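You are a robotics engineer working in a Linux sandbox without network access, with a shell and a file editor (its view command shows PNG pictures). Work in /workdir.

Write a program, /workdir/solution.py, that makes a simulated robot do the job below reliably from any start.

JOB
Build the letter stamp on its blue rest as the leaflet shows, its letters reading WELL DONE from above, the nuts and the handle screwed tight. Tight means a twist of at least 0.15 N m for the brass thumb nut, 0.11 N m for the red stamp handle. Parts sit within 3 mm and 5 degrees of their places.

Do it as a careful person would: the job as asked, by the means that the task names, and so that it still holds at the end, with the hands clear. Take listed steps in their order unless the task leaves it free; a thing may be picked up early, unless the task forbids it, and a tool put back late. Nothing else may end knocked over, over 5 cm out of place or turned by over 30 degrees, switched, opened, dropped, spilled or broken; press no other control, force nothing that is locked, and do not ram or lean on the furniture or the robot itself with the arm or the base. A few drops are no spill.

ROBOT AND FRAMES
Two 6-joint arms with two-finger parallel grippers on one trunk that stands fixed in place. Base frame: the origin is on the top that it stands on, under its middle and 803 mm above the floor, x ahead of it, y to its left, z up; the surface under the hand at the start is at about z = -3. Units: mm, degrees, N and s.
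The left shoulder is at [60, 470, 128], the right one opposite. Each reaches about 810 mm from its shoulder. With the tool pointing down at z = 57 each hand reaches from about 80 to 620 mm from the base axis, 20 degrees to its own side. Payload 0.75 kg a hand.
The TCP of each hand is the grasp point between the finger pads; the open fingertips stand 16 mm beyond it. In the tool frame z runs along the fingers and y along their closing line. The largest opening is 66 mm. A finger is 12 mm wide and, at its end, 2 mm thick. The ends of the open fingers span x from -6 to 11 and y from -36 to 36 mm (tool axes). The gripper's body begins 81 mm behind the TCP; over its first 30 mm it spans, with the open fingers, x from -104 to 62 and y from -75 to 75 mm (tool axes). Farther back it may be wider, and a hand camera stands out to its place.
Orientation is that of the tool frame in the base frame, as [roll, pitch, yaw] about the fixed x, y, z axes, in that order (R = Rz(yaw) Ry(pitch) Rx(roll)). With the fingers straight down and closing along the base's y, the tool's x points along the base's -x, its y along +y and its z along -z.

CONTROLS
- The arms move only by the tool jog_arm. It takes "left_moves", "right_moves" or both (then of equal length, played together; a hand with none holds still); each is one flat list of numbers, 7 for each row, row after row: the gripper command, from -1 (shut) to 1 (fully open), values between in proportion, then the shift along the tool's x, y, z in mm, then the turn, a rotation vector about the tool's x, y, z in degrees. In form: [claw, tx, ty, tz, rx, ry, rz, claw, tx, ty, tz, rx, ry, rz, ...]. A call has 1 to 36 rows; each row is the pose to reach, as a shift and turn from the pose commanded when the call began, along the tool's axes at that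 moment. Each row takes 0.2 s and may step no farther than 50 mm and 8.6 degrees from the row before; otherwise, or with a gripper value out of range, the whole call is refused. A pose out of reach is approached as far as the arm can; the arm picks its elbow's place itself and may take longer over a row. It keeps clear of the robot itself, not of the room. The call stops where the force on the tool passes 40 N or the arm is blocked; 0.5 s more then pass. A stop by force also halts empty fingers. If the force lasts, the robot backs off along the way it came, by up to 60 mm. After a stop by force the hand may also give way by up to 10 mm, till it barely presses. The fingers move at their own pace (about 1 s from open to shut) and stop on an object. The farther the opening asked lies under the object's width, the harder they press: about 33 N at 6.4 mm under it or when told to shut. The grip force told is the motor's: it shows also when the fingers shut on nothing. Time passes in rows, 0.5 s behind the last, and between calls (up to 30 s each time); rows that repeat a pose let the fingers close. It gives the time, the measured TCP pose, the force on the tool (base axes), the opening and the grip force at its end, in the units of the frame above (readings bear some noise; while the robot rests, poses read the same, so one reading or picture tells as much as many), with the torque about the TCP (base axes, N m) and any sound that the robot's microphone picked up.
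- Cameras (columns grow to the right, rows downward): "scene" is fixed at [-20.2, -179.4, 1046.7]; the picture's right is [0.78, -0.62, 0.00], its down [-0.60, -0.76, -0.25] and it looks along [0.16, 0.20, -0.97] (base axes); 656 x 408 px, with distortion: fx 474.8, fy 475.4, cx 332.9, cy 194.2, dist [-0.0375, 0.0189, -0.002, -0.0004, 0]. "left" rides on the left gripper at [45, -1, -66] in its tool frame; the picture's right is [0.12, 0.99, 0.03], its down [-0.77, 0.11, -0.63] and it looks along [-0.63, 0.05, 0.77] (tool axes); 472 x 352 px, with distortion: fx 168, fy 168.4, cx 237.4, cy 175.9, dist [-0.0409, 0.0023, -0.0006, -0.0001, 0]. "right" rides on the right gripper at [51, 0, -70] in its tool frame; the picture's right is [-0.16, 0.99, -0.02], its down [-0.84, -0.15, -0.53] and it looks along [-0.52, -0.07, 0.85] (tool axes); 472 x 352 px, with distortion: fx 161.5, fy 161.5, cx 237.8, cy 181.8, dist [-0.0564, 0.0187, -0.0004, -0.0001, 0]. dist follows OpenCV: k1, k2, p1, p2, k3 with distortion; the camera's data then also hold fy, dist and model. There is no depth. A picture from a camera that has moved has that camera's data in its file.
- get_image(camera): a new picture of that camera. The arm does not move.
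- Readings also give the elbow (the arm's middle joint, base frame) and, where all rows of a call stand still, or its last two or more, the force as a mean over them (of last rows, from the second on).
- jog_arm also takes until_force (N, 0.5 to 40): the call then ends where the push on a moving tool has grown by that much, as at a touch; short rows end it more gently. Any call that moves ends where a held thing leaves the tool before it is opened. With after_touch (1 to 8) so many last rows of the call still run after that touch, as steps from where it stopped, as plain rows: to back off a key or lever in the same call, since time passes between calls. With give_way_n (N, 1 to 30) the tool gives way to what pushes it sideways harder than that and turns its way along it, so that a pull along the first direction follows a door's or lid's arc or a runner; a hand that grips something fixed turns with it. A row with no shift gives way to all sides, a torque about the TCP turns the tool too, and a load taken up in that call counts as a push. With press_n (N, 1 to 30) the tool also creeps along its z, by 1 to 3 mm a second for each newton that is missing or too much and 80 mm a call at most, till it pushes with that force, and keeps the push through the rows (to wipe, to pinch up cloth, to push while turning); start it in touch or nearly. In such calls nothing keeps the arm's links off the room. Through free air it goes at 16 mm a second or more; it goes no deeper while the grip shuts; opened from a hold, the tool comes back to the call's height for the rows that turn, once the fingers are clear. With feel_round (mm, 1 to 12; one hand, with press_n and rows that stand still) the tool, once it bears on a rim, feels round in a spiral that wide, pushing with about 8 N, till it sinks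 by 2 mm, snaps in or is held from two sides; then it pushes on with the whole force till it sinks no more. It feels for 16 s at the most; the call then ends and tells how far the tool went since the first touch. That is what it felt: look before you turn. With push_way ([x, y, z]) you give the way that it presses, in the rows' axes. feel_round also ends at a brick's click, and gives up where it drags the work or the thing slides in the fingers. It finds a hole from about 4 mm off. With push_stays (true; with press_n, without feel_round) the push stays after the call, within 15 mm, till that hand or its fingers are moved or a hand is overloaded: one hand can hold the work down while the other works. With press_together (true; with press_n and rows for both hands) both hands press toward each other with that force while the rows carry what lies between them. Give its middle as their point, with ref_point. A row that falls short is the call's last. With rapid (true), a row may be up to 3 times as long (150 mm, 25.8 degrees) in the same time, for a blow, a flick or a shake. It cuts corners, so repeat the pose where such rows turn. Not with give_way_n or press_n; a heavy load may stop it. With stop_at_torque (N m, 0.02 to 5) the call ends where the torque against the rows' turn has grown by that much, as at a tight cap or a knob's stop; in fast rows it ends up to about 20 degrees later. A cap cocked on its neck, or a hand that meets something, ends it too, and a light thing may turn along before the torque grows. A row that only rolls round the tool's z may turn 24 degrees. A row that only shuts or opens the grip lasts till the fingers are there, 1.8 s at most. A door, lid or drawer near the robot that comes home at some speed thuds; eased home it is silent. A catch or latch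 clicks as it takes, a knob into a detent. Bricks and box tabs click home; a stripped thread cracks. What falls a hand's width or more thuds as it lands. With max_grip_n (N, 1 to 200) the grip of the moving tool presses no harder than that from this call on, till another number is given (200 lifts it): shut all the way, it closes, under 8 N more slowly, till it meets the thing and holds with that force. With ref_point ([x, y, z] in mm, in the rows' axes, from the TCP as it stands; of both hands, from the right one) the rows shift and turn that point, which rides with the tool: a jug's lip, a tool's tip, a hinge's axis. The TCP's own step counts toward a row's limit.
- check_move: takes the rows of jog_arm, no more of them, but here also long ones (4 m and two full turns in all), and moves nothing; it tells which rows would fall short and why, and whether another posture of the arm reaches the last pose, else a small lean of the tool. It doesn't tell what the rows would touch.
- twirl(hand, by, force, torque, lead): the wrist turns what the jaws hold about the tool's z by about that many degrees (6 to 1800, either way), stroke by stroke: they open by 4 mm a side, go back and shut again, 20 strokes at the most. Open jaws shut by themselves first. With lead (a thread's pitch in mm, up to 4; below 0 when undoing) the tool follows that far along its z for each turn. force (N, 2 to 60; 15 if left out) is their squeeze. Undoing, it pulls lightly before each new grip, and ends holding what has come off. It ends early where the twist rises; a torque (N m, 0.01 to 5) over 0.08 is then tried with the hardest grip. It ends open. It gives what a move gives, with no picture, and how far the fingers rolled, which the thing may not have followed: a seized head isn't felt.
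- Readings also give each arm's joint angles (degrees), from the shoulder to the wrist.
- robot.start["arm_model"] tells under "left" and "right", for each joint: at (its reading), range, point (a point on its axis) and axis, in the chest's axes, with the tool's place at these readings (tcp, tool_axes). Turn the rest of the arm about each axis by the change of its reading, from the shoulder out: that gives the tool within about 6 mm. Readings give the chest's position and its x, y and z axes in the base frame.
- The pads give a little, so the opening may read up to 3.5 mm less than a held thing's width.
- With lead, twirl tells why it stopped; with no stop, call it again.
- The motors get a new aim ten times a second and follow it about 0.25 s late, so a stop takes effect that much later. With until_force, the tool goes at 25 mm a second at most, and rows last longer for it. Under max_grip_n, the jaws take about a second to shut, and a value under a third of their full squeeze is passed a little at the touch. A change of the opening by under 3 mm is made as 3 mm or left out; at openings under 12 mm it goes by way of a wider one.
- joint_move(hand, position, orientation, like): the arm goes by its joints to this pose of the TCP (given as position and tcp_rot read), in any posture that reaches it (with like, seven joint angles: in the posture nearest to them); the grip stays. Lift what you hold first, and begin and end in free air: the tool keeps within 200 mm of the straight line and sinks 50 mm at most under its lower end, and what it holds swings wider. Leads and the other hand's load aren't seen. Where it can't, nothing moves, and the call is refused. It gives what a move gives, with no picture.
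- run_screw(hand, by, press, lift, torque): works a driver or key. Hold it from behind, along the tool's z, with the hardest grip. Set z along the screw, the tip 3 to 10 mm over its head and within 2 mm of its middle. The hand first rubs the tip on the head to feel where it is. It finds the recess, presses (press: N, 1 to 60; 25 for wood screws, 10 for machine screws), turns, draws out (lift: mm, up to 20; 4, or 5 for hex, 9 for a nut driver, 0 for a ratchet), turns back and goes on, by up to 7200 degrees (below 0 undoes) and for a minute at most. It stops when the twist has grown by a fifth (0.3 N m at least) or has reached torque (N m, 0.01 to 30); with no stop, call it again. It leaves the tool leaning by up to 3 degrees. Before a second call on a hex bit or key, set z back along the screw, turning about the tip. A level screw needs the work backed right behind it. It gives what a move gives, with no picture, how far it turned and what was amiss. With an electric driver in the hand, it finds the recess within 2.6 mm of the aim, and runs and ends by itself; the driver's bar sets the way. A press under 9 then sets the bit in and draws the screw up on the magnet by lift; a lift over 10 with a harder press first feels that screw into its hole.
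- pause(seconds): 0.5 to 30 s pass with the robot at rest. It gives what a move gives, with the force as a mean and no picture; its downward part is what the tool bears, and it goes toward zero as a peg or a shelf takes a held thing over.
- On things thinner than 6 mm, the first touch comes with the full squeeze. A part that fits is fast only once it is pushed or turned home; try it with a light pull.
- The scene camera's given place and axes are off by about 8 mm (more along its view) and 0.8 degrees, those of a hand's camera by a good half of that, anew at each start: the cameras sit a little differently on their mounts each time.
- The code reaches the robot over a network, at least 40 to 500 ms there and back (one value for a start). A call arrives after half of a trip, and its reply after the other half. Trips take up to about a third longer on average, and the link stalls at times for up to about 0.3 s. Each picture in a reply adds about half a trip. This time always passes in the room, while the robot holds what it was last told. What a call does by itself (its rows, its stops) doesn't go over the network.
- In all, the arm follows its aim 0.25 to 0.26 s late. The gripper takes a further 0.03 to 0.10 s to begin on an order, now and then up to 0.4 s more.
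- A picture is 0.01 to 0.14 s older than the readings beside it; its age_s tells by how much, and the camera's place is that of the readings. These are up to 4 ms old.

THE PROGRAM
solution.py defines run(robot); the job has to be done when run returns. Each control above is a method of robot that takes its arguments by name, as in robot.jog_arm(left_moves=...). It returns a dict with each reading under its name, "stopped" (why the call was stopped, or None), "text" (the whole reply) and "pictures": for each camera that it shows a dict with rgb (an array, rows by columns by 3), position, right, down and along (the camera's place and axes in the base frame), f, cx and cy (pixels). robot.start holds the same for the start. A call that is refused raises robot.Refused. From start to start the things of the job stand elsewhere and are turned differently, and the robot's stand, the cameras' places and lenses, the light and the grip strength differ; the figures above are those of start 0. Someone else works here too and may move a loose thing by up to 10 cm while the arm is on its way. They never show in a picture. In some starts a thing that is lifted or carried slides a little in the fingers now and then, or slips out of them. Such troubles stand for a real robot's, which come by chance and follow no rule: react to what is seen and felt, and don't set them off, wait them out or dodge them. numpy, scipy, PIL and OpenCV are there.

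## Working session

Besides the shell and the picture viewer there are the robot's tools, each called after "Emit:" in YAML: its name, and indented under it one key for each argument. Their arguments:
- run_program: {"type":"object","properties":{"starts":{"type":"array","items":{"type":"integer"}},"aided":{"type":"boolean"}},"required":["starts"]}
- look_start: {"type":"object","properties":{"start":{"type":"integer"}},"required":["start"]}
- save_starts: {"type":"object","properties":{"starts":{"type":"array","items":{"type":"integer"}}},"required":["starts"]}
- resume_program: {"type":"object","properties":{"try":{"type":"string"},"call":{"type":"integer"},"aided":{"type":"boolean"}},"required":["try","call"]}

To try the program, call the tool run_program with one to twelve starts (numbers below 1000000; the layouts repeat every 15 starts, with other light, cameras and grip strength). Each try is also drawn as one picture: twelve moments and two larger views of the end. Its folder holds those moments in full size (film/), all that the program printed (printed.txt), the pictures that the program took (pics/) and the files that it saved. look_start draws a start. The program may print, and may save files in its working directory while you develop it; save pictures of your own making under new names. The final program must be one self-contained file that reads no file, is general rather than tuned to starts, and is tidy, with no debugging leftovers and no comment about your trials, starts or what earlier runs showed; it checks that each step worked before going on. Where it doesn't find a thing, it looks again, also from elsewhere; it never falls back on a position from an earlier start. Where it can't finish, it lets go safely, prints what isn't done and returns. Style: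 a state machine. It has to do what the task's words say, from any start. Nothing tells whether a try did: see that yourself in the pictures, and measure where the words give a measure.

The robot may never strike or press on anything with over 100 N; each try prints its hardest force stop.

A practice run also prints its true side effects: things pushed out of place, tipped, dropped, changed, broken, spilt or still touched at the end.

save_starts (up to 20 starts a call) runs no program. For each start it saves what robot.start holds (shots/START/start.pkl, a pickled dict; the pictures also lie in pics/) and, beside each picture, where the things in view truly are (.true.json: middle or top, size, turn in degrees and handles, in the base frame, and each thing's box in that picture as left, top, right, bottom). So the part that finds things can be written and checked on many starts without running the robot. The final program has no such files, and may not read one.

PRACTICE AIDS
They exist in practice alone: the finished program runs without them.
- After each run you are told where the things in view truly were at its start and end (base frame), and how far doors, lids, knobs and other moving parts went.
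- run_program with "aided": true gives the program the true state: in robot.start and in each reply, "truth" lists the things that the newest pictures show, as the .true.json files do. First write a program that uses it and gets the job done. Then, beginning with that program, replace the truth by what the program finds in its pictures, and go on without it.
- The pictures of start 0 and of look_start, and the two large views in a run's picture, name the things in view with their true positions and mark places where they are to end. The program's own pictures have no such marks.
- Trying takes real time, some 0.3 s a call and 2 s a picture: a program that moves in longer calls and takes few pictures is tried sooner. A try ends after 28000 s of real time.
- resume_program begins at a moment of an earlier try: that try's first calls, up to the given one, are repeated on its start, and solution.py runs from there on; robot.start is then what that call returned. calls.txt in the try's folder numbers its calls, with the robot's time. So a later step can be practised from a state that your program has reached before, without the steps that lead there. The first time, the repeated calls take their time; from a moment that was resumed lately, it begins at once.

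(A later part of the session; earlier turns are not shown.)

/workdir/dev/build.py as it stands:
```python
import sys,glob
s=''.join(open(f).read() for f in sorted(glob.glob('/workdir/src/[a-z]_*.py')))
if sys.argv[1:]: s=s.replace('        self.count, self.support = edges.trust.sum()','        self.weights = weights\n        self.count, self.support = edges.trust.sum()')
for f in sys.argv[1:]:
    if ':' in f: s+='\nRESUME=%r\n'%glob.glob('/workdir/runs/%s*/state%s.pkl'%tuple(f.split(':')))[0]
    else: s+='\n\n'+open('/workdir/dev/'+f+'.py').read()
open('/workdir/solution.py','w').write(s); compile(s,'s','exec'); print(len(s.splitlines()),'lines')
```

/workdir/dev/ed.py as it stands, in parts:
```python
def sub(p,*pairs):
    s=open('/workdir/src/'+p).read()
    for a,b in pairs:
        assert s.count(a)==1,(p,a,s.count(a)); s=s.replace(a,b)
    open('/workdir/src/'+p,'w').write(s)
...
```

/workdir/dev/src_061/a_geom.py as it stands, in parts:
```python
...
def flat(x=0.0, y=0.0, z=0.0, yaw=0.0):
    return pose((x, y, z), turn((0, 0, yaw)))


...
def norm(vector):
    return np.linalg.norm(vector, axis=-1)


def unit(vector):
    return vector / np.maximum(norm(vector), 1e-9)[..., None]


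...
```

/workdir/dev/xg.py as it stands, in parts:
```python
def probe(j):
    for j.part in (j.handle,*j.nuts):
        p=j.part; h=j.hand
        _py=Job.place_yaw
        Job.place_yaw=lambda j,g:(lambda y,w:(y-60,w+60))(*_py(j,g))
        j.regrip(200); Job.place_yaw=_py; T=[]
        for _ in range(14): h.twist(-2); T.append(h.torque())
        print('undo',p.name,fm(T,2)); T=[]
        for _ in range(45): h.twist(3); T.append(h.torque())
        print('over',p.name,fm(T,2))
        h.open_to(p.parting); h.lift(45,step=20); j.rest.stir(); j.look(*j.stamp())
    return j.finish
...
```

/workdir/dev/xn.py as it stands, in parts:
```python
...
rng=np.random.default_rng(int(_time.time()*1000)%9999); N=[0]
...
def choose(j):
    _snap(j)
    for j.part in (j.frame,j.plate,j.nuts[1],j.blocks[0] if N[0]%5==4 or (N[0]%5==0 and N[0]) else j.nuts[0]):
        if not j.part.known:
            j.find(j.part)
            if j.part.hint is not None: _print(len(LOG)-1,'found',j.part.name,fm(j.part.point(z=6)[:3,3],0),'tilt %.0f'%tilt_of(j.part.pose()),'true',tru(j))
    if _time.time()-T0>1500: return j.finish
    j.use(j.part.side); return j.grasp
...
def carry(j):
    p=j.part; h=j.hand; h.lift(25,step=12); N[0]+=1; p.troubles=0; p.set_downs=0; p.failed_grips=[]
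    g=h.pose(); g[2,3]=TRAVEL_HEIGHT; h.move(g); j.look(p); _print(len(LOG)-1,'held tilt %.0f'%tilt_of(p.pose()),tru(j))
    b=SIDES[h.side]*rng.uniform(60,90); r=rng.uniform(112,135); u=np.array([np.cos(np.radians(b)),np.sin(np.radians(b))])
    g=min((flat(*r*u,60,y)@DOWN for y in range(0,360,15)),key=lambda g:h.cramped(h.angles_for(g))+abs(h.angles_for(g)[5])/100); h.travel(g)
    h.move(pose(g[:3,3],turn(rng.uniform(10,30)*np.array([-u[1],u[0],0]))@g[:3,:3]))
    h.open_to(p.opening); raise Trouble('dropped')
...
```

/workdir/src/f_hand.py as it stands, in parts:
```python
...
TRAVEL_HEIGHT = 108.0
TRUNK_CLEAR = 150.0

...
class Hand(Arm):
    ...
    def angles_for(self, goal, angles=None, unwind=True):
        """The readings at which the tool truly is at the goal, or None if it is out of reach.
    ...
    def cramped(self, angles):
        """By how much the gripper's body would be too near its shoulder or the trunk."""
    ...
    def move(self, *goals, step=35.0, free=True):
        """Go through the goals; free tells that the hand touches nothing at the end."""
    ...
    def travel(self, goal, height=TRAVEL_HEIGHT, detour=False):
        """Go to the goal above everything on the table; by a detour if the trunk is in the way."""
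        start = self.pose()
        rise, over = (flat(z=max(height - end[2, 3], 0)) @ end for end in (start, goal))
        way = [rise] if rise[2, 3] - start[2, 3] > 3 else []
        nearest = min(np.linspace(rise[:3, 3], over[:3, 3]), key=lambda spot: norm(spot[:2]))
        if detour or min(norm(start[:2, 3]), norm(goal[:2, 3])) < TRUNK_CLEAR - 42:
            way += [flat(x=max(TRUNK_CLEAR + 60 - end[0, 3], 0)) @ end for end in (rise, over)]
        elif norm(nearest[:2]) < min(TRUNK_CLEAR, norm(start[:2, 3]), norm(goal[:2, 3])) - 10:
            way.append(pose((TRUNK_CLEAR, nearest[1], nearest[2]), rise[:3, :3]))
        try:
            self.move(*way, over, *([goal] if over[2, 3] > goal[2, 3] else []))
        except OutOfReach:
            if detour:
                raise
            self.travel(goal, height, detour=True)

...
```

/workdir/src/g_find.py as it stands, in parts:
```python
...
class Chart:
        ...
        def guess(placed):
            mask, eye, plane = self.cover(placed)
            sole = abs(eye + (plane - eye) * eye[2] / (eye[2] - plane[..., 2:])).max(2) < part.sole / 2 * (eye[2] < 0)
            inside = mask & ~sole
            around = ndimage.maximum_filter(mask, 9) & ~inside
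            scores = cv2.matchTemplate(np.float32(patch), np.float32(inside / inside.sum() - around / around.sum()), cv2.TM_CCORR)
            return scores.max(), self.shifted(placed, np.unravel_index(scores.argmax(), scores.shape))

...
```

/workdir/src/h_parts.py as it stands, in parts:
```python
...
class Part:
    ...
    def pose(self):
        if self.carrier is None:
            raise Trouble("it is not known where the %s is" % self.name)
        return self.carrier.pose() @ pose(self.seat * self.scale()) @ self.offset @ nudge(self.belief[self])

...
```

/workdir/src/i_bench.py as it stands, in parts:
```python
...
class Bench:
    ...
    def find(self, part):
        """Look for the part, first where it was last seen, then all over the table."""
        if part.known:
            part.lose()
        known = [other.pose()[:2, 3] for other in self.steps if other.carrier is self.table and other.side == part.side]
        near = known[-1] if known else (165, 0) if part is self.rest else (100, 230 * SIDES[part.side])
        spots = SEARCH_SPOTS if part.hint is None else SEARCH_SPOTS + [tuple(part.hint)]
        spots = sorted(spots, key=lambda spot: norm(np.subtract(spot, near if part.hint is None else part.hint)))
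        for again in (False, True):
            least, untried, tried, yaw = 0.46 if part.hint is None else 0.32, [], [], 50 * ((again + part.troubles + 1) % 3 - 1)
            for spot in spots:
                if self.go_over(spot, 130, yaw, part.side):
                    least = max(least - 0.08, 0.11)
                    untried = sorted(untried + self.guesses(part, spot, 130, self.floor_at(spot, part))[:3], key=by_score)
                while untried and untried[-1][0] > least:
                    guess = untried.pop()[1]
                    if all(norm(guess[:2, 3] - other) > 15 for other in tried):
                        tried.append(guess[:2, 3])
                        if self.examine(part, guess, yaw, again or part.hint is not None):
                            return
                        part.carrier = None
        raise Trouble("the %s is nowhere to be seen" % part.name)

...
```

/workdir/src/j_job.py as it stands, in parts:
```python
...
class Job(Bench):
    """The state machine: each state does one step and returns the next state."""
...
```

Emit:
run_program:
  starts: [119,104,103,116,94]
  aided: true

```text
start 119: the program ran to its end; ended at 259 s after 128 calls; force stops 0; side effects: the hand isn't clear of word nut; picture: runs/068_start119/film.png
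truly, at the start (base frame, mm): blue stamp rest middle [102.0, -15.0, 6.0], turned -90.0 degrees; white letter frame middle [77.0, -281.0, 31.0], turned 71.0 degrees; red letter block middle [122.0, 167.0, 16.0], turned -4.0 degrees; yellow letter block middle [72.0, 133.0, 16.0], turned -1.0 degrees; green letter block middle [84.0, 283.0, 16.0], turned -3.0 degrees; green letter block middle [131.0, 280.0, 16.0], turned -1.0 degrees; blue letter block middle [120.0, 129.0, 16.0], turned -95.0 degrees; orange letter block middle [78.0, 208.0, 16.0], turned 88.0 degrees; purple letter block middle [125.0, 204.0, 16.0], turned 86.0 degrees; yellow letter block middle [129.0, 242.0, 16.0], turned -2.0 degrees; brown back plate middle [166.0, -296.0, 20.0], turned 84.0 degrees; brass thumb nut middle [45.0, -195.0, 9.0], turned -94.0 degrees; brass thumb nut middle [5.0, -301.0, 9.0], turned 129.0 degrees; red stamp handle middle [25.0, -248.0, 23.0], turned -78.0 degrees; letter stamp leaflet middle [476.0, -9.0, 120.0], turned -83.0 degrees; blank white sheet middle [290.0, 305.0, -5.0], its own corners [[209.0, 405.0, -2.0], [224.0, 195.0, -1.0], [371.0, 206.0, -5.0], [356.0, 415.0, -5.0]], 100% lying open
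truly, at the end (base frame, mm): 
truly, parts that move: red ink pad lid turns from 0 (shut) to 178 (open) degrees: -0 at the start, -0 to -0 on the way, -0 at the end
85 held tilt 1 ([7.0, -301.0, 94.0], 0)
88 nut: dropped
105 found nut (14 -75 1) tilt 175 true ([17.0, -69.0, 1.0], 180)
112 set down
114 nut: the right hand fell short
114 set down
116 nut: the right hand fell short
117 nut: the right hand fell short
117 set down
119 nut: the right hand fell short
120 nut: the right hand fell short
120 set down
122 nut: the right hand fell short
123 nut: the right hand fell short
123 set down
125 nut: the right hand fell short
128 nut: the right hand fell short
128 Not done: frame, letter W, letter E, letter L, letter L, letter D, letter O, letter N, letter E, plate, nut, nut, handle.
calls 129 pics 45 (259 34) real 335 cpu 37

start 104: the program ran to its end; ended at 1145 s after 474 calls; force stops 0; side effects: none; picture: runs/068_start104/film.png
truly, at the start (base frame, mm): blue stamp rest middle [102.0, -15.0, 6.0], turned -90.0 degrees; white letter frame middle [77.0, -281.0, 31.0], turned 71.0 degrees; red letter block middle [122.0, 167.0, 16.0], turned -4.0 degrees; yellow letter block middle [72.0, 133.0, 16.0], turned -1.0 degrees; green letter block middle [84.0, 283.0, 16.0], turned -3.0 degrees; green letter block middle [131.0, 280.0, 16.0], turned -1.0 degrees; blue letter block middle [120.0, 129.0, 16.0], turned -95.0 degrees; orange letter block middle [78.0, 208.0, 16.0], turned 88.0 degrees; purple letter block middle [125.0, 204.0, 16.0], turned 86.0 degrees; yellow letter block middle [129.0, 242.0, 16.0], turned -2.0 degrees; brown back plate middle [166.0, -296.0, 20.0], turned 84.0 degrees; brass thumb nut middle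 [45.0, -195.0, 9.0], turned -94.0 degrees; brass thumb nut middle [5.0, -301.0, 9.0], turned 129.0 degrees; red stamp handle middle [25.0, -248.0, 23.0], turned -78.0 degrees; letter stamp leaflet middle [476.0, -9.0, 120.0], turned -83.0 degrees; blank white sheet middle [290.0, 305.0, -5.0], its own corners [[209.0, 405.0, -2.0], [224.0, 195.0, -1.0], [371.0, 206.0, -5.0], [356.0, 415.0, -5.0]], 100% lying open
truly, at the end (base frame, mm): blue stamp rest middle [141.0, -24.0, 6.0], turned -90.0 degrees; white letter frame middle [77.0, -281.0, 31.0], turned 71.0 degrees; red letter block middle [240.0, 149.0, 7.0], turned 0.0 degrees; yellow letter block middle [72.0, 133.0, 16.0], turned -1.0 degrees; green letter block middle [84.0, 283.0, 16.0], turned -3.0 degrees; green letter block middle [131.0, 280.0, 16.0], turned -1.0 degrees; blue letter block middle [120.0, 129.0, 16.0], turned -95.0 degrees; orange letter block middle [78.0, 208.0, 16.0], turned 88.0 degrees; purple letter block middle [125.0, 204.0, 16.0], turned 86.0 degrees; yellow letter block middle [129.0, 242.0, 16.0], turned -2.0 degrees; brown back plate middle [166.0, -296.0, 20.0], turned 84.0 degrees; brass thumb nut middle [45.0, -195.0, 9.0], turned -94.0 degrees; red stamp handle middle [25.0, -248.0, 23.0], turned -78.0 degrees; blank white sheet middle [290.0, 305.0, -5.0], its own corners [[209.0, 405.0, -2.0], [224.0, 195.0, -1.0], [371.0, 206.0, -5.0], [356.0, 415.0, -5.0]], 100% lying open; stamped sheet middle [320.0, -368.0, -5.0], its own corners [[222.0, -262.0, -2.0], [218.0, -474.0, -5.0], [422.0, -476.0, -1.0], [422.0, -261.0, -5.0]], 100% lying open; red ink pad lid middle [459.0, 350.0, 8.0], turned to -0.0 degrees (shut 0.0, open 178.0)
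truly, parts that move: red ink pad lid turns from 0 (shut) to 178 (open) degrees: -0 at the start, -0 to -0 on the way, -0 at the end
-124.0, 6.0], 90)
160 set down
172 found nut (240 -127 1) tilt 0 true ([242.0, -124.0, 1.0], 0)
180 held tilt 1 ([243.0, -124.0, 91.0], 1)
183 nut: dropped
192 found nut (42 -80 -1) tilt 178 true None
199 set down
200 nut: stopped in row 18 (right hand): the held thing left the tool; the commanded pose is now the measured one
209 found nut (150 -40 10) tilt 0 true ([153.0, -37.0, 9.0], 0)
218 held tilt 0 ([151.0, -38.0, 91.0], 0)
220 nut: the right hand fell short
222 nut: the right hand fell short
224 nut: the right hand fell short
226 nut: the right hand fell short
228 nut: the right hand fell short
230 nut: the right hand fell short
232 nut: the right hand fell short
234 nut: the right hand fell short
236 nut: the right hand fell short
238 nut: the right hand fell short
240 nut: the right hand fell short
242 nut: the right hand fell short
244 nut: the right hand fell short
246 nut: the right hand fell short
248 nut: the right hand fell short
250 nut: the right hand fell short
253 held tilt 15 ([18.0, -157.0, 92.0], 14)
255 nut: the right hand fell short
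258 held tilt 2 ([10.0, -135.0, 91.0], 1)
261 nut: dropped
274 set down
286 found letter W (238 146 -1) tilt 0 true ([241.0, 149.0, 7.0], 0)
292 set down
304 found letter W (237 146 -1) tilt 0 true ([240.0, 149.0, 7.0], 0)
310 set down
322 found letter W (237 148 -1) tilt 0 true ([240.0, 151.0, 7.0], 0)
328 set down
333 letter W: it had to be set down once more
342 found letter W (237 146 1) tilt 0 true ([240.0, 150.0, 7.0], 0)
349 set down
354 letter W: it had to be set down once more
363 found letter W (237 147 0) tilt 0 true ([241.0, 151.0, 7.0], 0)
368 set down
373 letter W: it had to be set down once more
382 found letter W (237 145 -0) tilt 0 true ([240.0, 149.0, 7.0], 0)
388 set down
393 letter W: it had to be set down once more
402 found letter W (237 146 1) tilt 0 true ([240.0, 150.0, 7.0], 0)
408 set down
413 letter W: it had to be set down once more
422 found letter W (236 144 0) tilt 0 true ([240.0, 148.0, 7.0], 0)
427 set down
432 letter W: it had to be set down once more
441 found letter W (237 146 1) tilt 0 true ([240.0, 150.0, 7.0], 0)
447 set down
452 letter W: it had to be set down once more
461 found letter W (237 146 1) tilt 0 true ([241.0, 150.0, 7.0], 0)
467 set down
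472 letter W: it had to be set down once more
474 Not done: frame, letter W, letter E, letter L, letter L, letter D, letter O, letter N, letter E, plate, nut, nut, handle.
calls 475 pics 146 (1143 100) real 1317 cpu 70

start 103: the program ran to its end; ended at 1073 s after 428 calls; force stops 0; side effects: none; picture: runs/068_start103/film.png
truly, at the start (base frame, mm): blue stamp rest middle [202.0, -59.0, 2.0], turned -103.0 degrees; white letter frame middle [58.0, -262.0, 28.0], turned 81.0 degrees; red letter block middle [146.0, 236.0, 12.0], turned -6.0 degrees; yellow letter block middle [106.0, 285.0, 12.0], turned 78.0 degrees; green letter block middle [129.0, 159.0, 12.0], turned -107.0 degrees; green letter block middle [89.0, 208.0, 12.0], turned 174.0 degrees; blue letter block middle [137.0, 197.0, 12.0], turned -19.0 degrees; orange letter block middle [72.0, 131.0, 12.0], turned 78.0 degrees; purple letter block middle [154.0, 275.0, 12.0], turned -103.0 degrees; yellow letter block middle [121.0, 120.0, 12.0], turned 164.0 degrees; brown back plate middle [144.0, -272.0, 17.0], turned 92.0 degrees; brass thumb nut middle [5.0, -191.0, 5.0], turned 68.0 degrees; brass thumb nut middle [-3.0, -309.0, 5.0], turned -102.0 degrees; red stamp handle middle [1.0, -250.0, 20.0], turned 171.0 degrees; red ink pad lid middle [462.0, 304.0, 2.0], turned to -0.0 degrees (shut 0.0, open 178.0); red ink pad middle [462.0, 303.0, -4.0], turned -118.0 degrees
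truly, at the end (base frame, mm): 
truly, parts that move: red ink pad lid turns from 0 (shut) to 178 (open) degrees: -0 at the start, -0 to -0 on the way, -0 at the end
54 held tilt 0 ([-2.0, -311.0, 92.0], 0)
57 nut: dropped
66 found nut (44 -73 -4) tilt 178 true None
72 set down
84 found nut (302 -124 -5) tilt 178 true None
90 set down
102 found nut (298 -128 5) tilt 90 true ([299.0, -124.0, 2.0], 90)
108 set down
120 found nut (302 -127 -2) tilt 0 true ([302.0, -124.0, -3.0], 0)
128 held tilt 1 ([302.0, -125.0, 91.0], 1)
130 nut: the right hand fell short
133 held tilt 1 ([19.0, -124.0, 94.0], 0)
136 nut: dropped
145 found nut (28 -74 1) tilt 180 true ([27.0, -71.0, -3.0], 180)
152 set down
164 found nut (302 -125 -4) tilt 178 true ([302.0, -122.0, -3.0], 180)
169 set down
181 found nut (299 -126 7) tilt 93 true ([299.0, -122.0, 2.0], 90)
186 set down
198 found nut (303 -128 -3) tilt 0 true ([303.0, -124.0, -3.0], 0)
206 held tilt 1 ([303.0, -125.0, 88.0], 0)
209 nut: dropped
225 set down
239 found letter W (300 146 -1) tilt 0 true None
246 set down
258 found letter W (301 145 -1) tilt 0 true None
265 set down
277 found letter W (301 146 -1) tilt 0 true None
283 set down
288 letter W: it had to be set down once more
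297 found letter W (301 145 -1) tilt 0 true None
303 set down
308 letter W: it had to be set down once more
317 found letter W (301 144 -2) tilt 0 true None
322 set down
327 letter W: it had to be set down once more
336 found letter W (300 146 -1) tilt 0 true None
342 set down
347 letter W: it had to be set down once more
356 found letter W (301 144 2) tilt 0 true None
362 set down
367 letter W: it had to be set down once more
376 found letter W (301 146 -1) tilt 0 true None
381 set down
386 letter W: it had to be set down once more
395 found letter W (301 144 -0) tilt 0 true None
401 set down
406 letter W: it had to be set down once more
415 found letter W (300 146 -0) tilt 0 true None
421 set down
426 letter W: it had to be set down once more
428 Not done: frame, letter W, letter E, letter L, letter L, letter D, letter O, letter N, letter E, plate, nut, nut, handle.
calls 429 pics 141 (1046 102) real 1197 cpu 49

start 116: the program ran to its end; ended at 1009 s after 359 calls; force stops 0; side effects: none; picture: runs/068_start116/film.png
truly, at the start (base frame, mm): blue stamp rest middle [161.0, -4.0, 5.0], turned -84.0 degrees; white letter frame middle [85.0, -243.0, 30.0], turned 79.0 degrees; red letter block middle [80.0, 196.0, 15.0], turned -105.0 degrees; yellow letter block middle [92.0, 270.0, 15.0], turned -15.0 degrees; green letter block middle [27.0, 166.0, 15.0], turned 74.0 degrees; green letter block middle [52.0, 315.0, 15.0], turned -7.0 degrees; blue letter block middle [99.0, 307.0, 15.0], turned -106.0 degrees; orange letter block middle [40.0, 241.0, 15.0], turned -5.0 degrees; purple letter block middle [73.0, 159.0, 15.0], turned -7.0 degrees; yellow letter block middle [86.0, 233.0, 15.0], turned 80.0 degrees; brown back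 plate middle [173.0, -262.0, 19.0], turned 83.0 degrees; brass thumb nut middle [37.0, -176.0, 8.0], turned 41.0 degrees; brass thumb nut middle [26.0, -275.0, 8.0], turned -29.0 degrees; red stamp handle middle [26.0, -232.0, 23.0], turned 6.0 degrees; cream stamp middle [453.0, -513.0, 14.0], turned 99.0 degrees; cream stamp cap middle [453.0, -513.0, 0.0], turned 99.0 degrees
truly, at the end (base frame, mm): blue stamp rest middle [161.0, -4.0, 5.0], turned -84.0 degrees; white letter frame middle [85.0, -243.0, 30.0], turned 79.0 degrees; red letter block middle [260.0, 149.0, 7.0], turned -90.0 degrees; yellow letter block middle [92.0, 270.0, 15.0], turned -15.0 degrees; green letter block middle [27.0, 166.0, 15.0], turned 74.0 degrees; green letter block middle [52.0, 315.0, 15.0], turned -7.0 degrees; blue letter block middle [99.0, 307.0, 15.0], turned -106.0 degrees; orange letter block middle [40.0, 240.0, 15.0], turned -5.0 degrees; purple letter block middle [73.0, 158.0, 15.0], turned -7.0 degrees; yellow letter block middle [86.0, 233.0, 15.0], turned 80.0 degrees; brown back plate middle [173.0, -262.0, 19.0], turned 83.0 degrees; brass thumb nut middle [1.0, -123.0, 1.0], turned -170.0 degrees; brass thumb nut middle [26.0, -275.0, 8.0], turned -29.0 degrees; red stamp handle middle [26.0, -232.0, 23.0], turned 6.0 degrees; blank white sheet middle [299.0, 353.0, -5.0], its own corners [[217.0, 451.0, -3.0], [234.0, 242.0, -2.0], [381.0, 254.0, -5.0], [365.0, 463.0, -5.0]], 100% lying open; stamped sheet middle [335.0, -320.0, -5.0], its own corners [[237.0, -215.0, -3.0], [234.0, -427.0, -5.0], [438.0, -427.0, -2.0], [436.0, -212.0, -5.0]], 100% lying open
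truly, parts that move: violet ink pad lid turns from 0 (shut) to 178 (open) degrees: -0 at the start, -0 to -0 on the way, -0 at the end; red ink pad lid turns from 0 (shut) to 178 (open) degrees: -0 at the start, -0 to -0 on the way, -0 at the end
50 held tilt 1 ([36.0, -176.0, 94.0], 0)
52 nut: the right hand fell short
55 held tilt 0 ([21.0, -114.0, 98.0], 0)
57 nut: the right hand fell short
60 held tilt 1 ([16.0, -121.0, 96.0], 0)
63 nut: dropped
72 found nut (11 -94 2) tilt 177 true None
81 set down
96 found nut (266 -113 -2) tilt 166 true ([263.0, -112.0, 1.0], 180)
102 set down
118 found nut (263 -124 4) tilt 163 true ([261.0, -122.0, 5.0], 90)
124 set down
136 found nut (266 -129 1) tilt 0 true ([262.0, -126.0, 1.0], 0)
144 held tilt 1 ([261.0, -126.0, 92.0], 0)
147 nut: dropped
160 set down
172 found letter W (264 147 1) tilt 0 true ([260.0, 149.0, 7.0], 0)
178 set down
190 found letter W (264 145 -0) tilt 0 true ([261.0, 148.0, 7.0], 0)
196 set down
208 found letter W (264 146 1) tilt 0 true ([261.0, 148.0, 7.0], 0)
214 set down
219 letter W: it had to be set down once more
228 found letter W (263 146 -1) tilt 0 true ([260.0, 148.0, 7.0], 0)
234 set down
239 letter W: it had to be set down once more
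248 found letter W (265 145 1) tilt 0 true ([261.0, 148.0, 7.0], 0)
253 set down
258 letter W: it had to be set down once more
267 found letter W (264 145 -0) tilt 0 true ([261.0, 147.0, 7.0], 0)
273 set down
278 letter W: it had to be set down once more
287 found letter W (265 146 1) tilt 0 true ([262.0, 148.0, 7.0], 0)
293 set down
298 letter W: it had to be set down once more
307 found letter W (264 145 -0) tilt 0 true ([260.0, 148.0, 7.0], 0)
312 set down
317 letter W: it had to be set down once more
326 found letter W (265 146 0) tilt 0 true ([261.0, 149.0, 7.0], 0)
332 set down
337 letter W: it had to be set down once more
346 found letter W (264 145 2) tilt 0 true ([261.0, 148.0, 7.0], 0)
352 set down
357 letter W: it had to be set down once more
359 Not done: frame, letter W, letter E, letter L, letter L, letter D, letter O, letter N, letter E, plate, nut, nut, handle.
calls 360 pics 115 (961 107) real 1111 cpu 40

start 94: the program ran to its end; ended at 1264 s after 523 calls; force stops 4, the hardest at 49 N; side effects: none; picture: runs/068_start94/film.png
truly, at the start (base frame, mm): blue stamp rest middle [143.0, 28.0, 1.0], turned -103.0 degrees; white letter frame middle [89.0, -247.0, 26.0], turned 100.0 degrees; red letter block middle [84.0, 323.0, 11.0], turned -93.0 degrees; yellow letter block middle [40.0, 245.0, 11.0], turned 0.0 degrees; green letter block middle [92.0, 171.0, 11.0], turned -179.0 degrees; green letter block middle [86.0, 285.0, 11.0], turned 93.0 degrees; blue letter block middle [88.0, 247.0, 11.0], turned -3.0 degrees; orange letter block middle [37.0, 321.0, 11.0], turned -173.0 degrees; purple letter block middle [90.0, 209.0, 11.0], turned 96.0 degrees; yellow letter block middle [44.0, 169.0, 11.0],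 turned -85.0 degrees; brown back plate middle [183.0, -229.0, 16.0], turned -88.0 degrees; brass thumb nut middle [12.0, -223.0, 4.0], turned 142.0 degrees; brass thumb nut middle [32.0, -316.0, 4.0], turned -5.0 degrees; red stamp handle middle [34.0, -265.0, 19.0], turned -174.0 degrees; cream stamp middle [389.0, -520.0, 10.0], turned 104.0 degrees; cream stamp cap middle [389.0, -520.0, -4.0], turned 104.0 degrees
truly, at the end (base frame, mm): blue stamp rest middle [143.0, 28.0, 1.0], turned -103.0 degrees; white letter frame middle [84.0, -231.0, 26.0], turned 100.0 degrees; red letter block middle [84.0, 323.0, 11.0], turned -93.0 degrees; yellow letter block middle [40.0, 245.0, 11.0], turned 0.0 degrees; green letter block middle [92.0, 171.0, 11.0], turned -179.0 degrees; green letter block middle [86.0, 285.0, 11.0], turned 93.0 degrees; blue letter block middle [88.0, 247.0, 11.0], turned -3.0 degrees; orange letter block middle [37.0, 321.0, 11.0], turned -173.0 degrees; purple letter block middle [90.0, 209.0, 11.0], turned 96.0 degrees; yellow letter block middle [44.0, 169.0, 11.0], turned -85.0 degrees; brown back plate middle [180.0, -231.0, 16.0], turned -85.0 degrees; brass thumb nut middle [242.0, -125.0, 1.0], turned 3.0 degrees; brass thumb nut middle [32.0, -315.0, 4.0], turned -5.0 degrees; red stamp handle middle [34.0, -264.0, 19.0], turned -174.0 degrees; blank white sheet middle [289.0, 328.0, -9.0], its own corners [[205.0, 426.0, -7.0], [225.0, 217.0, -6.0], [372.0, 231.0, -9.0], [352.0, 440.0, -9.0]], 100% lying open; stamped sheet middle [335.0, -344.0, -9.0], its own corners [[234.0, -240.0, -7.0], [235.0, -453.0, -9.0], [439.0, -450.0, -6.0], [434.0, -235.0, -9.0]], 100% lying open
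truly, parts that move: red ink pad lid turns from 0 (shut) to 178 (open) degrees: -0 at the start, -0 to -0 on the way, -0 at the end
56 held tilt 0 ([15.0, -221.0, 92.0], 0)
59 nut: dropped
68 found nut (44 -72 -1) tilt 178 true ([50.0, -73.0, -3.0], 180)
71 nut: it is no longer where it lay
81 found nut (3 -105 0) tilt 173 true ([9.0, -105.0, -3.0], 180)
90 nut: the fingers did not get down beside it
106 found nut (2 -104 -3) tilt 169 true ([8.0, -105.0, -3.0], 180)
115 set down
248 nut: the nut is nowhere to be seen
258 found nut (238 -113 -2) tilt 177 true ([244.0, -117.0, -3.0], 180)
263 set down
285 found nut (237 -124 3) tilt 87 true ([243.0, -128.0, 1.0], 90)
291 set down
303 found nut (236 -125 -1) tilt 0 true ([241.0, -128.0, -3.0], 0)
311 held tilt 1 ([241.0, -128.0, 90.0], 1)
313 nut: the right hand fell short
316 held tilt 0 ([28.0, -128.0, 91.0], 0)
319 nut: dropped
328 found nut (31 -82 -7) tilt 157 true ([36.0, -86.0, -3.0], 180)
331 nut: it is no longer where it lay
341 found nut (31 -85 -5) tilt 0 true ([36.0, -86.0, -3.0], 180)
346 nut: the right hand fell short
355 found nut (31 -85 -1) tilt 179 true ([36.0, -86.0, -3.0], 180)
364 set down
386 found nut (107 -256 4) tilt 168 true ([32.0, -316.0, 4.0], 0)
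389 nut: stopped in row 12 (right hand): the force on the tool passed its limit at 44 N (the readings are from after the stop); the commanded pose is now the measured one
412 found nut (107 -263 5) tilt 179 true ([32.0, -316.0, 4.0], 0)
415 nut: stopped in row 14 (right hand): the force on the tool passed its limit at 49 N (the readings are from after the stop); the commanded pose is now the measured one
430 found nut (235 -116 -0) tilt 163 true ([240.0, -118.0, -3.0], 180)
435 set down
452 found nut (100 -224 5) tilt 174 true ([33.0, -316.0, 4.0], 0)
455 nut: stopped in row 15 (right hand): the force on the tool passed its limit at 46 N (the readings are from after the stop); the commanded pose is now the measured one
480 found nut (107 -255 4) tilt 171 true ([32.0, -315.0, 4.0], 0)
483 nut: stopped in row 12 (right hand): the force on the tool passed its limit at 49 N (the readings are from after the stop); the commanded pose is now the measured one
514 found nut (234 -122 -1) tilt 89 true ([238.0, -126.0, 1.0], 90)
520 set down
521 nut: stopped in row 5 (right hand): the held thing left the tool; the commanded pose is now the measured one
523 Not done: frame, letter W, letter E, letter L, letter L, letter D, letter O, letter N, letter E, plate, nut, nut, handle.
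calls 524 pics 210 (1179 119) real 1462 cpu 159
```

```bash
cd /workdir && python dev/build.py; grep -E "look (12[0-9]|25[0-8]|26[6-9]|27[0-9]|3(6[6-9]|7[0-5])|44[0-6]) " runs/068_start94/say.txt | cut -c1-230; grep -E "# 1(1[0-9])" runs/068_start119/say.txt | cut -c1-200;  OMP_NUM_THREADS=1 python dev/pq.py 068_start94 118 520 241 -121 0 24 4 6 18
```

```text
1990 lines
 look 126 | guess 0.26@238,-115 0.11@167,-155 0.09@175,-145
 look 128 | guess 0.30@237,-113 0.05@228,-123 0.05@226,-106 nu:52/0.39/1.6m0.3 nu:52/0.38/4.2m0.2 nu:51/0.44/3.5m0.3 nu:64/0.24/1.6m0.1
 look 253 | guess 0.29@238,-115 0.09@353,-69 0.09@165,-154
 look 255 | guess 0.30@236,-114 0.07@227,-123 0.06@226,-107 nu:51/0.68/1.5 nu:55/0.58/4.0m0.5 nu:52/0.34/1.1m0.3 nu:69/0.64/1.0
 look 258 nu:65/0.90/1.8
 look 270 | guess 0.11@237,-127 0.10@167,-156 0.09@353,-67
 look 272 | guess 0.09@210,-272 0.07@210,-257 0.06@197,-269
 look 274 | guess 0.21@107,-236 0.20@104,-217 0.18@119,-206
 look 276 | guess 0.21@105,-245 0.20@104,-237 0.20@108,-255 nu:52/0.31/1.4m0.2 nu:63/0.23/1.4m0.3
 look 278 | guess 0.21@101,-226 0.21@103,-236 0.19@100,-218 nu:50/0.30/1.5m0.3 nu:56/0.20/1.9m0.2
 look 375 | guess 0.27@234,-116 0.10@168,-158 0.09@177,-148
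 look 443 | guess 0.27@106,-180 0.25@106,-188 0.18@111,-210
 look 445 | guess 0.17@114,-189 0.16@106,-203 0.15@130,-195 nu:51/0.42/0.7m0.5 nu:15/0.32/1.6 nu:58/0.35/2.6m0.5 nu:34/0.33/2.9m0.4
   # 113 {'right hand out of reach, appro': "row 2 (row 2: the arm would meet the robot's body; short by 4.0 mm and 0.0 degre"}
   # 114 {'right hand out of reach, appro': "row 1 (row 1: the arm would meet the robot's body; short by 10.0 mm and 1.0 degr"}
   # 115 {'right hand out of reach, appro': "row 1 (row 1: the arm would meet the robot's body; short by 12.0 mm and 1.0 degr"}
   # 116 {'right hand out of reach, appro': "row 1 (row 1: the arm would meet the robot's body; short by 10.0 mm and 1.0 degr"}
   # 117 {'right hand out of reach, appro': "row 1 (row 1: the arm would meet the robot's body; short by 9.0 mm and 1.0 degre"}
   # 118 {'right hand out of reach, appro': "row 1 (row 1: the arm would meet the robot's body; short by 10.0 mm and 1.0 degr"}
   # 119 {'right hand out of reach, appro': "row 1 (row 1: the arm would meet the robot's body; short by 10.0 mm and 1.0 degr"}
```

View /workdir/v/a.png

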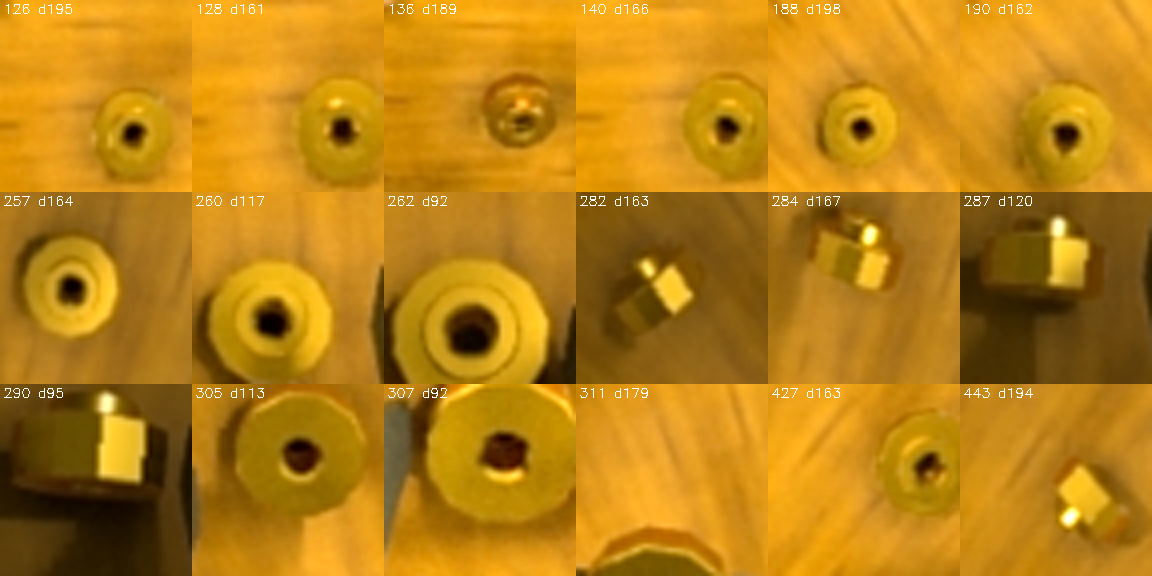

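```bash
cd /workdir && cat > /tmp/e.py <<'E'
exec(open('/workdir/dev/ed.py').read())
sub('i_bench.py',('''            least, untried, tried, yaw = 0.46 if part.hint is None else 0.32, [], [], 50 * ((again + part.troubles + 1) % 3 - 1)
            for spot in spots:
''','''            least, untried, tried = 0.46 if part.hint is None else 0.32, [], []
            yaws = np.roll((0, 50, -50), -again - part.troubles)[:1 if part.hint is None else 3]
            for spot, yaw in [(spots[0], yaw) for yaw in yaws] + [(spot, yaws[0]) for spot in spots[1:]]:
'''),
('''                    if all(norm(guess[:2, 3] - other) > 15 for other in tried):
                        tried.append(guess[:2, 3])
''','''                    if all(norm(np.r_[guess[:2, 3], yaw] - other) > 15 for other in tried):
                        tried.append(np.r_[guess[:2, 3], yaw])
'''),
('"""Look for the part, first where it was last seen, then all over the table."""','"""Look for the part, first from several sides where it was last seen, then all over the table."""'))
s=open('/workdir/src/f_hand.py').read()
old=s[s.index('        way = [rise] if rise[2, 3]'):s.index('        except OutOfReach:\n            if detour')]
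sub('f_hand.py',(old,'''        out, back = (flat(*unit(end[:2, 3]) * (TRUNK_CLEAR - norm(end[:2, 3]))) @ end if norm(end[:2, 3]) < TRUNK_TIGHT else end
                     for end in (rise, over))
        way = [rise] * int(rise[2, 3] - start[2, 3] > 3) + [out] * (out is not rise)
        nearest = min(np.linspace(out[:3, 3], back[:3, 3]), key=lambda spot: norm(spot[:2]))
        if detour:
            way += [flat(x=max(TRUNK_CLEAR + 60 - end[0, 3], 0)) @ end for end in (out, back)]
        elif norm(nearest[:2]) < min(TRUNK_CLEAR, norm(out[:2, 3]), norm(back[:2, 3])) - 10:
            way.append(pose((TRUNK_CLEAR, nearest[1], nearest[2]), rise[:3, :3]))
        try:
            self.move(*way, *[back] * (back is not over), over, *[goal] * int(over[2, 3] > goal[2, 3]))
'''),('TRUNK_CLEAR = 150.0','TRUNK_TIGHT, TRUNK_CLEAR = 108.0, 150.0'),
('"""Go to the goal above everything on the table; by a detour if the trunk is in the way."""','"""Go to the goal above everything on the table; round the trunk, and without turning close by it."""'))
E
python /tmp/e.py; sed -n '/def travel/,/def bend_elbow/p' src/f_hand.py
python - <<'E'
s=open('/workdir/dev/xn.py').read()
s=s.replace("r=rng.uniform(112,135)","r=rng.uniform(125,138) if p.torque else rng.uniform(100,107)").replace("h.cramped(h.angles_for(g))+abs(h.angles_for(g)[5])/100","h.cramped(h.angles_for(flat(*(85-r)*u)@g))")
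s+='''
_py=Job.place_yaw
Job.place_yaw=lambda j,g:(0,0) if j.part.letter else _py(j,g)
'''
s=s.replace("N[0]%5==4 or (N[0]%5==0 and N[0])","N[0]>=3")
open('/workdir/dev/xn.py','w').write(s)
E
python dev/build.py spy xn
```

```text
    def travel(self, goal, height=TRAVEL_HEIGHT, detour=False):
        """Go to the goal above everything on the table; round the trunk, and without turning close by it."""
        start = self.pose()
        rise, over = (flat(z=max(height - end[2, 3], 0)) @ end for end in (start, goal))
        out, back = (flat(*unit(end[:2, 3]) * (TRUNK_CLEAR - norm(end[:2, 3]))) @ end if norm(end[:2, 3]) < TRUNK_TIGHT else end
                     for end in (rise, over))
        way = [rise] * int(rise[2, 3] - start[2, 3] > 3) + [out] * (out is not rise)
        nearest = min(np.linspace(out[:3, 3], back[:3, 3]), key=lambda spot: norm(spot[:2]))
        if detour:
            way += [flat(x=max(TRUNK_CLEAR + 60 - end[0, 3], 0)) @ end for end in (out, back)]
        elif norm(nearest[:2]) < min(TRUNK_CLEAR, norm(out[:2, 3]), norm(back[:2, 3])) - 10:
            way.append(pose((TRUNK_CLEAR, nearest[1], nearest[2]), rise[:3, :3]))
        try:
            self.move(*way, *[back] * (back is not over), over, *[goal] * int(over[2, 3] > goal[2, 3]))
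        except OutOfReach:
            if detour:
                raise
            self.travel(goal, height, detour=True)

    def bend_elbow(self):
2133 lines
```

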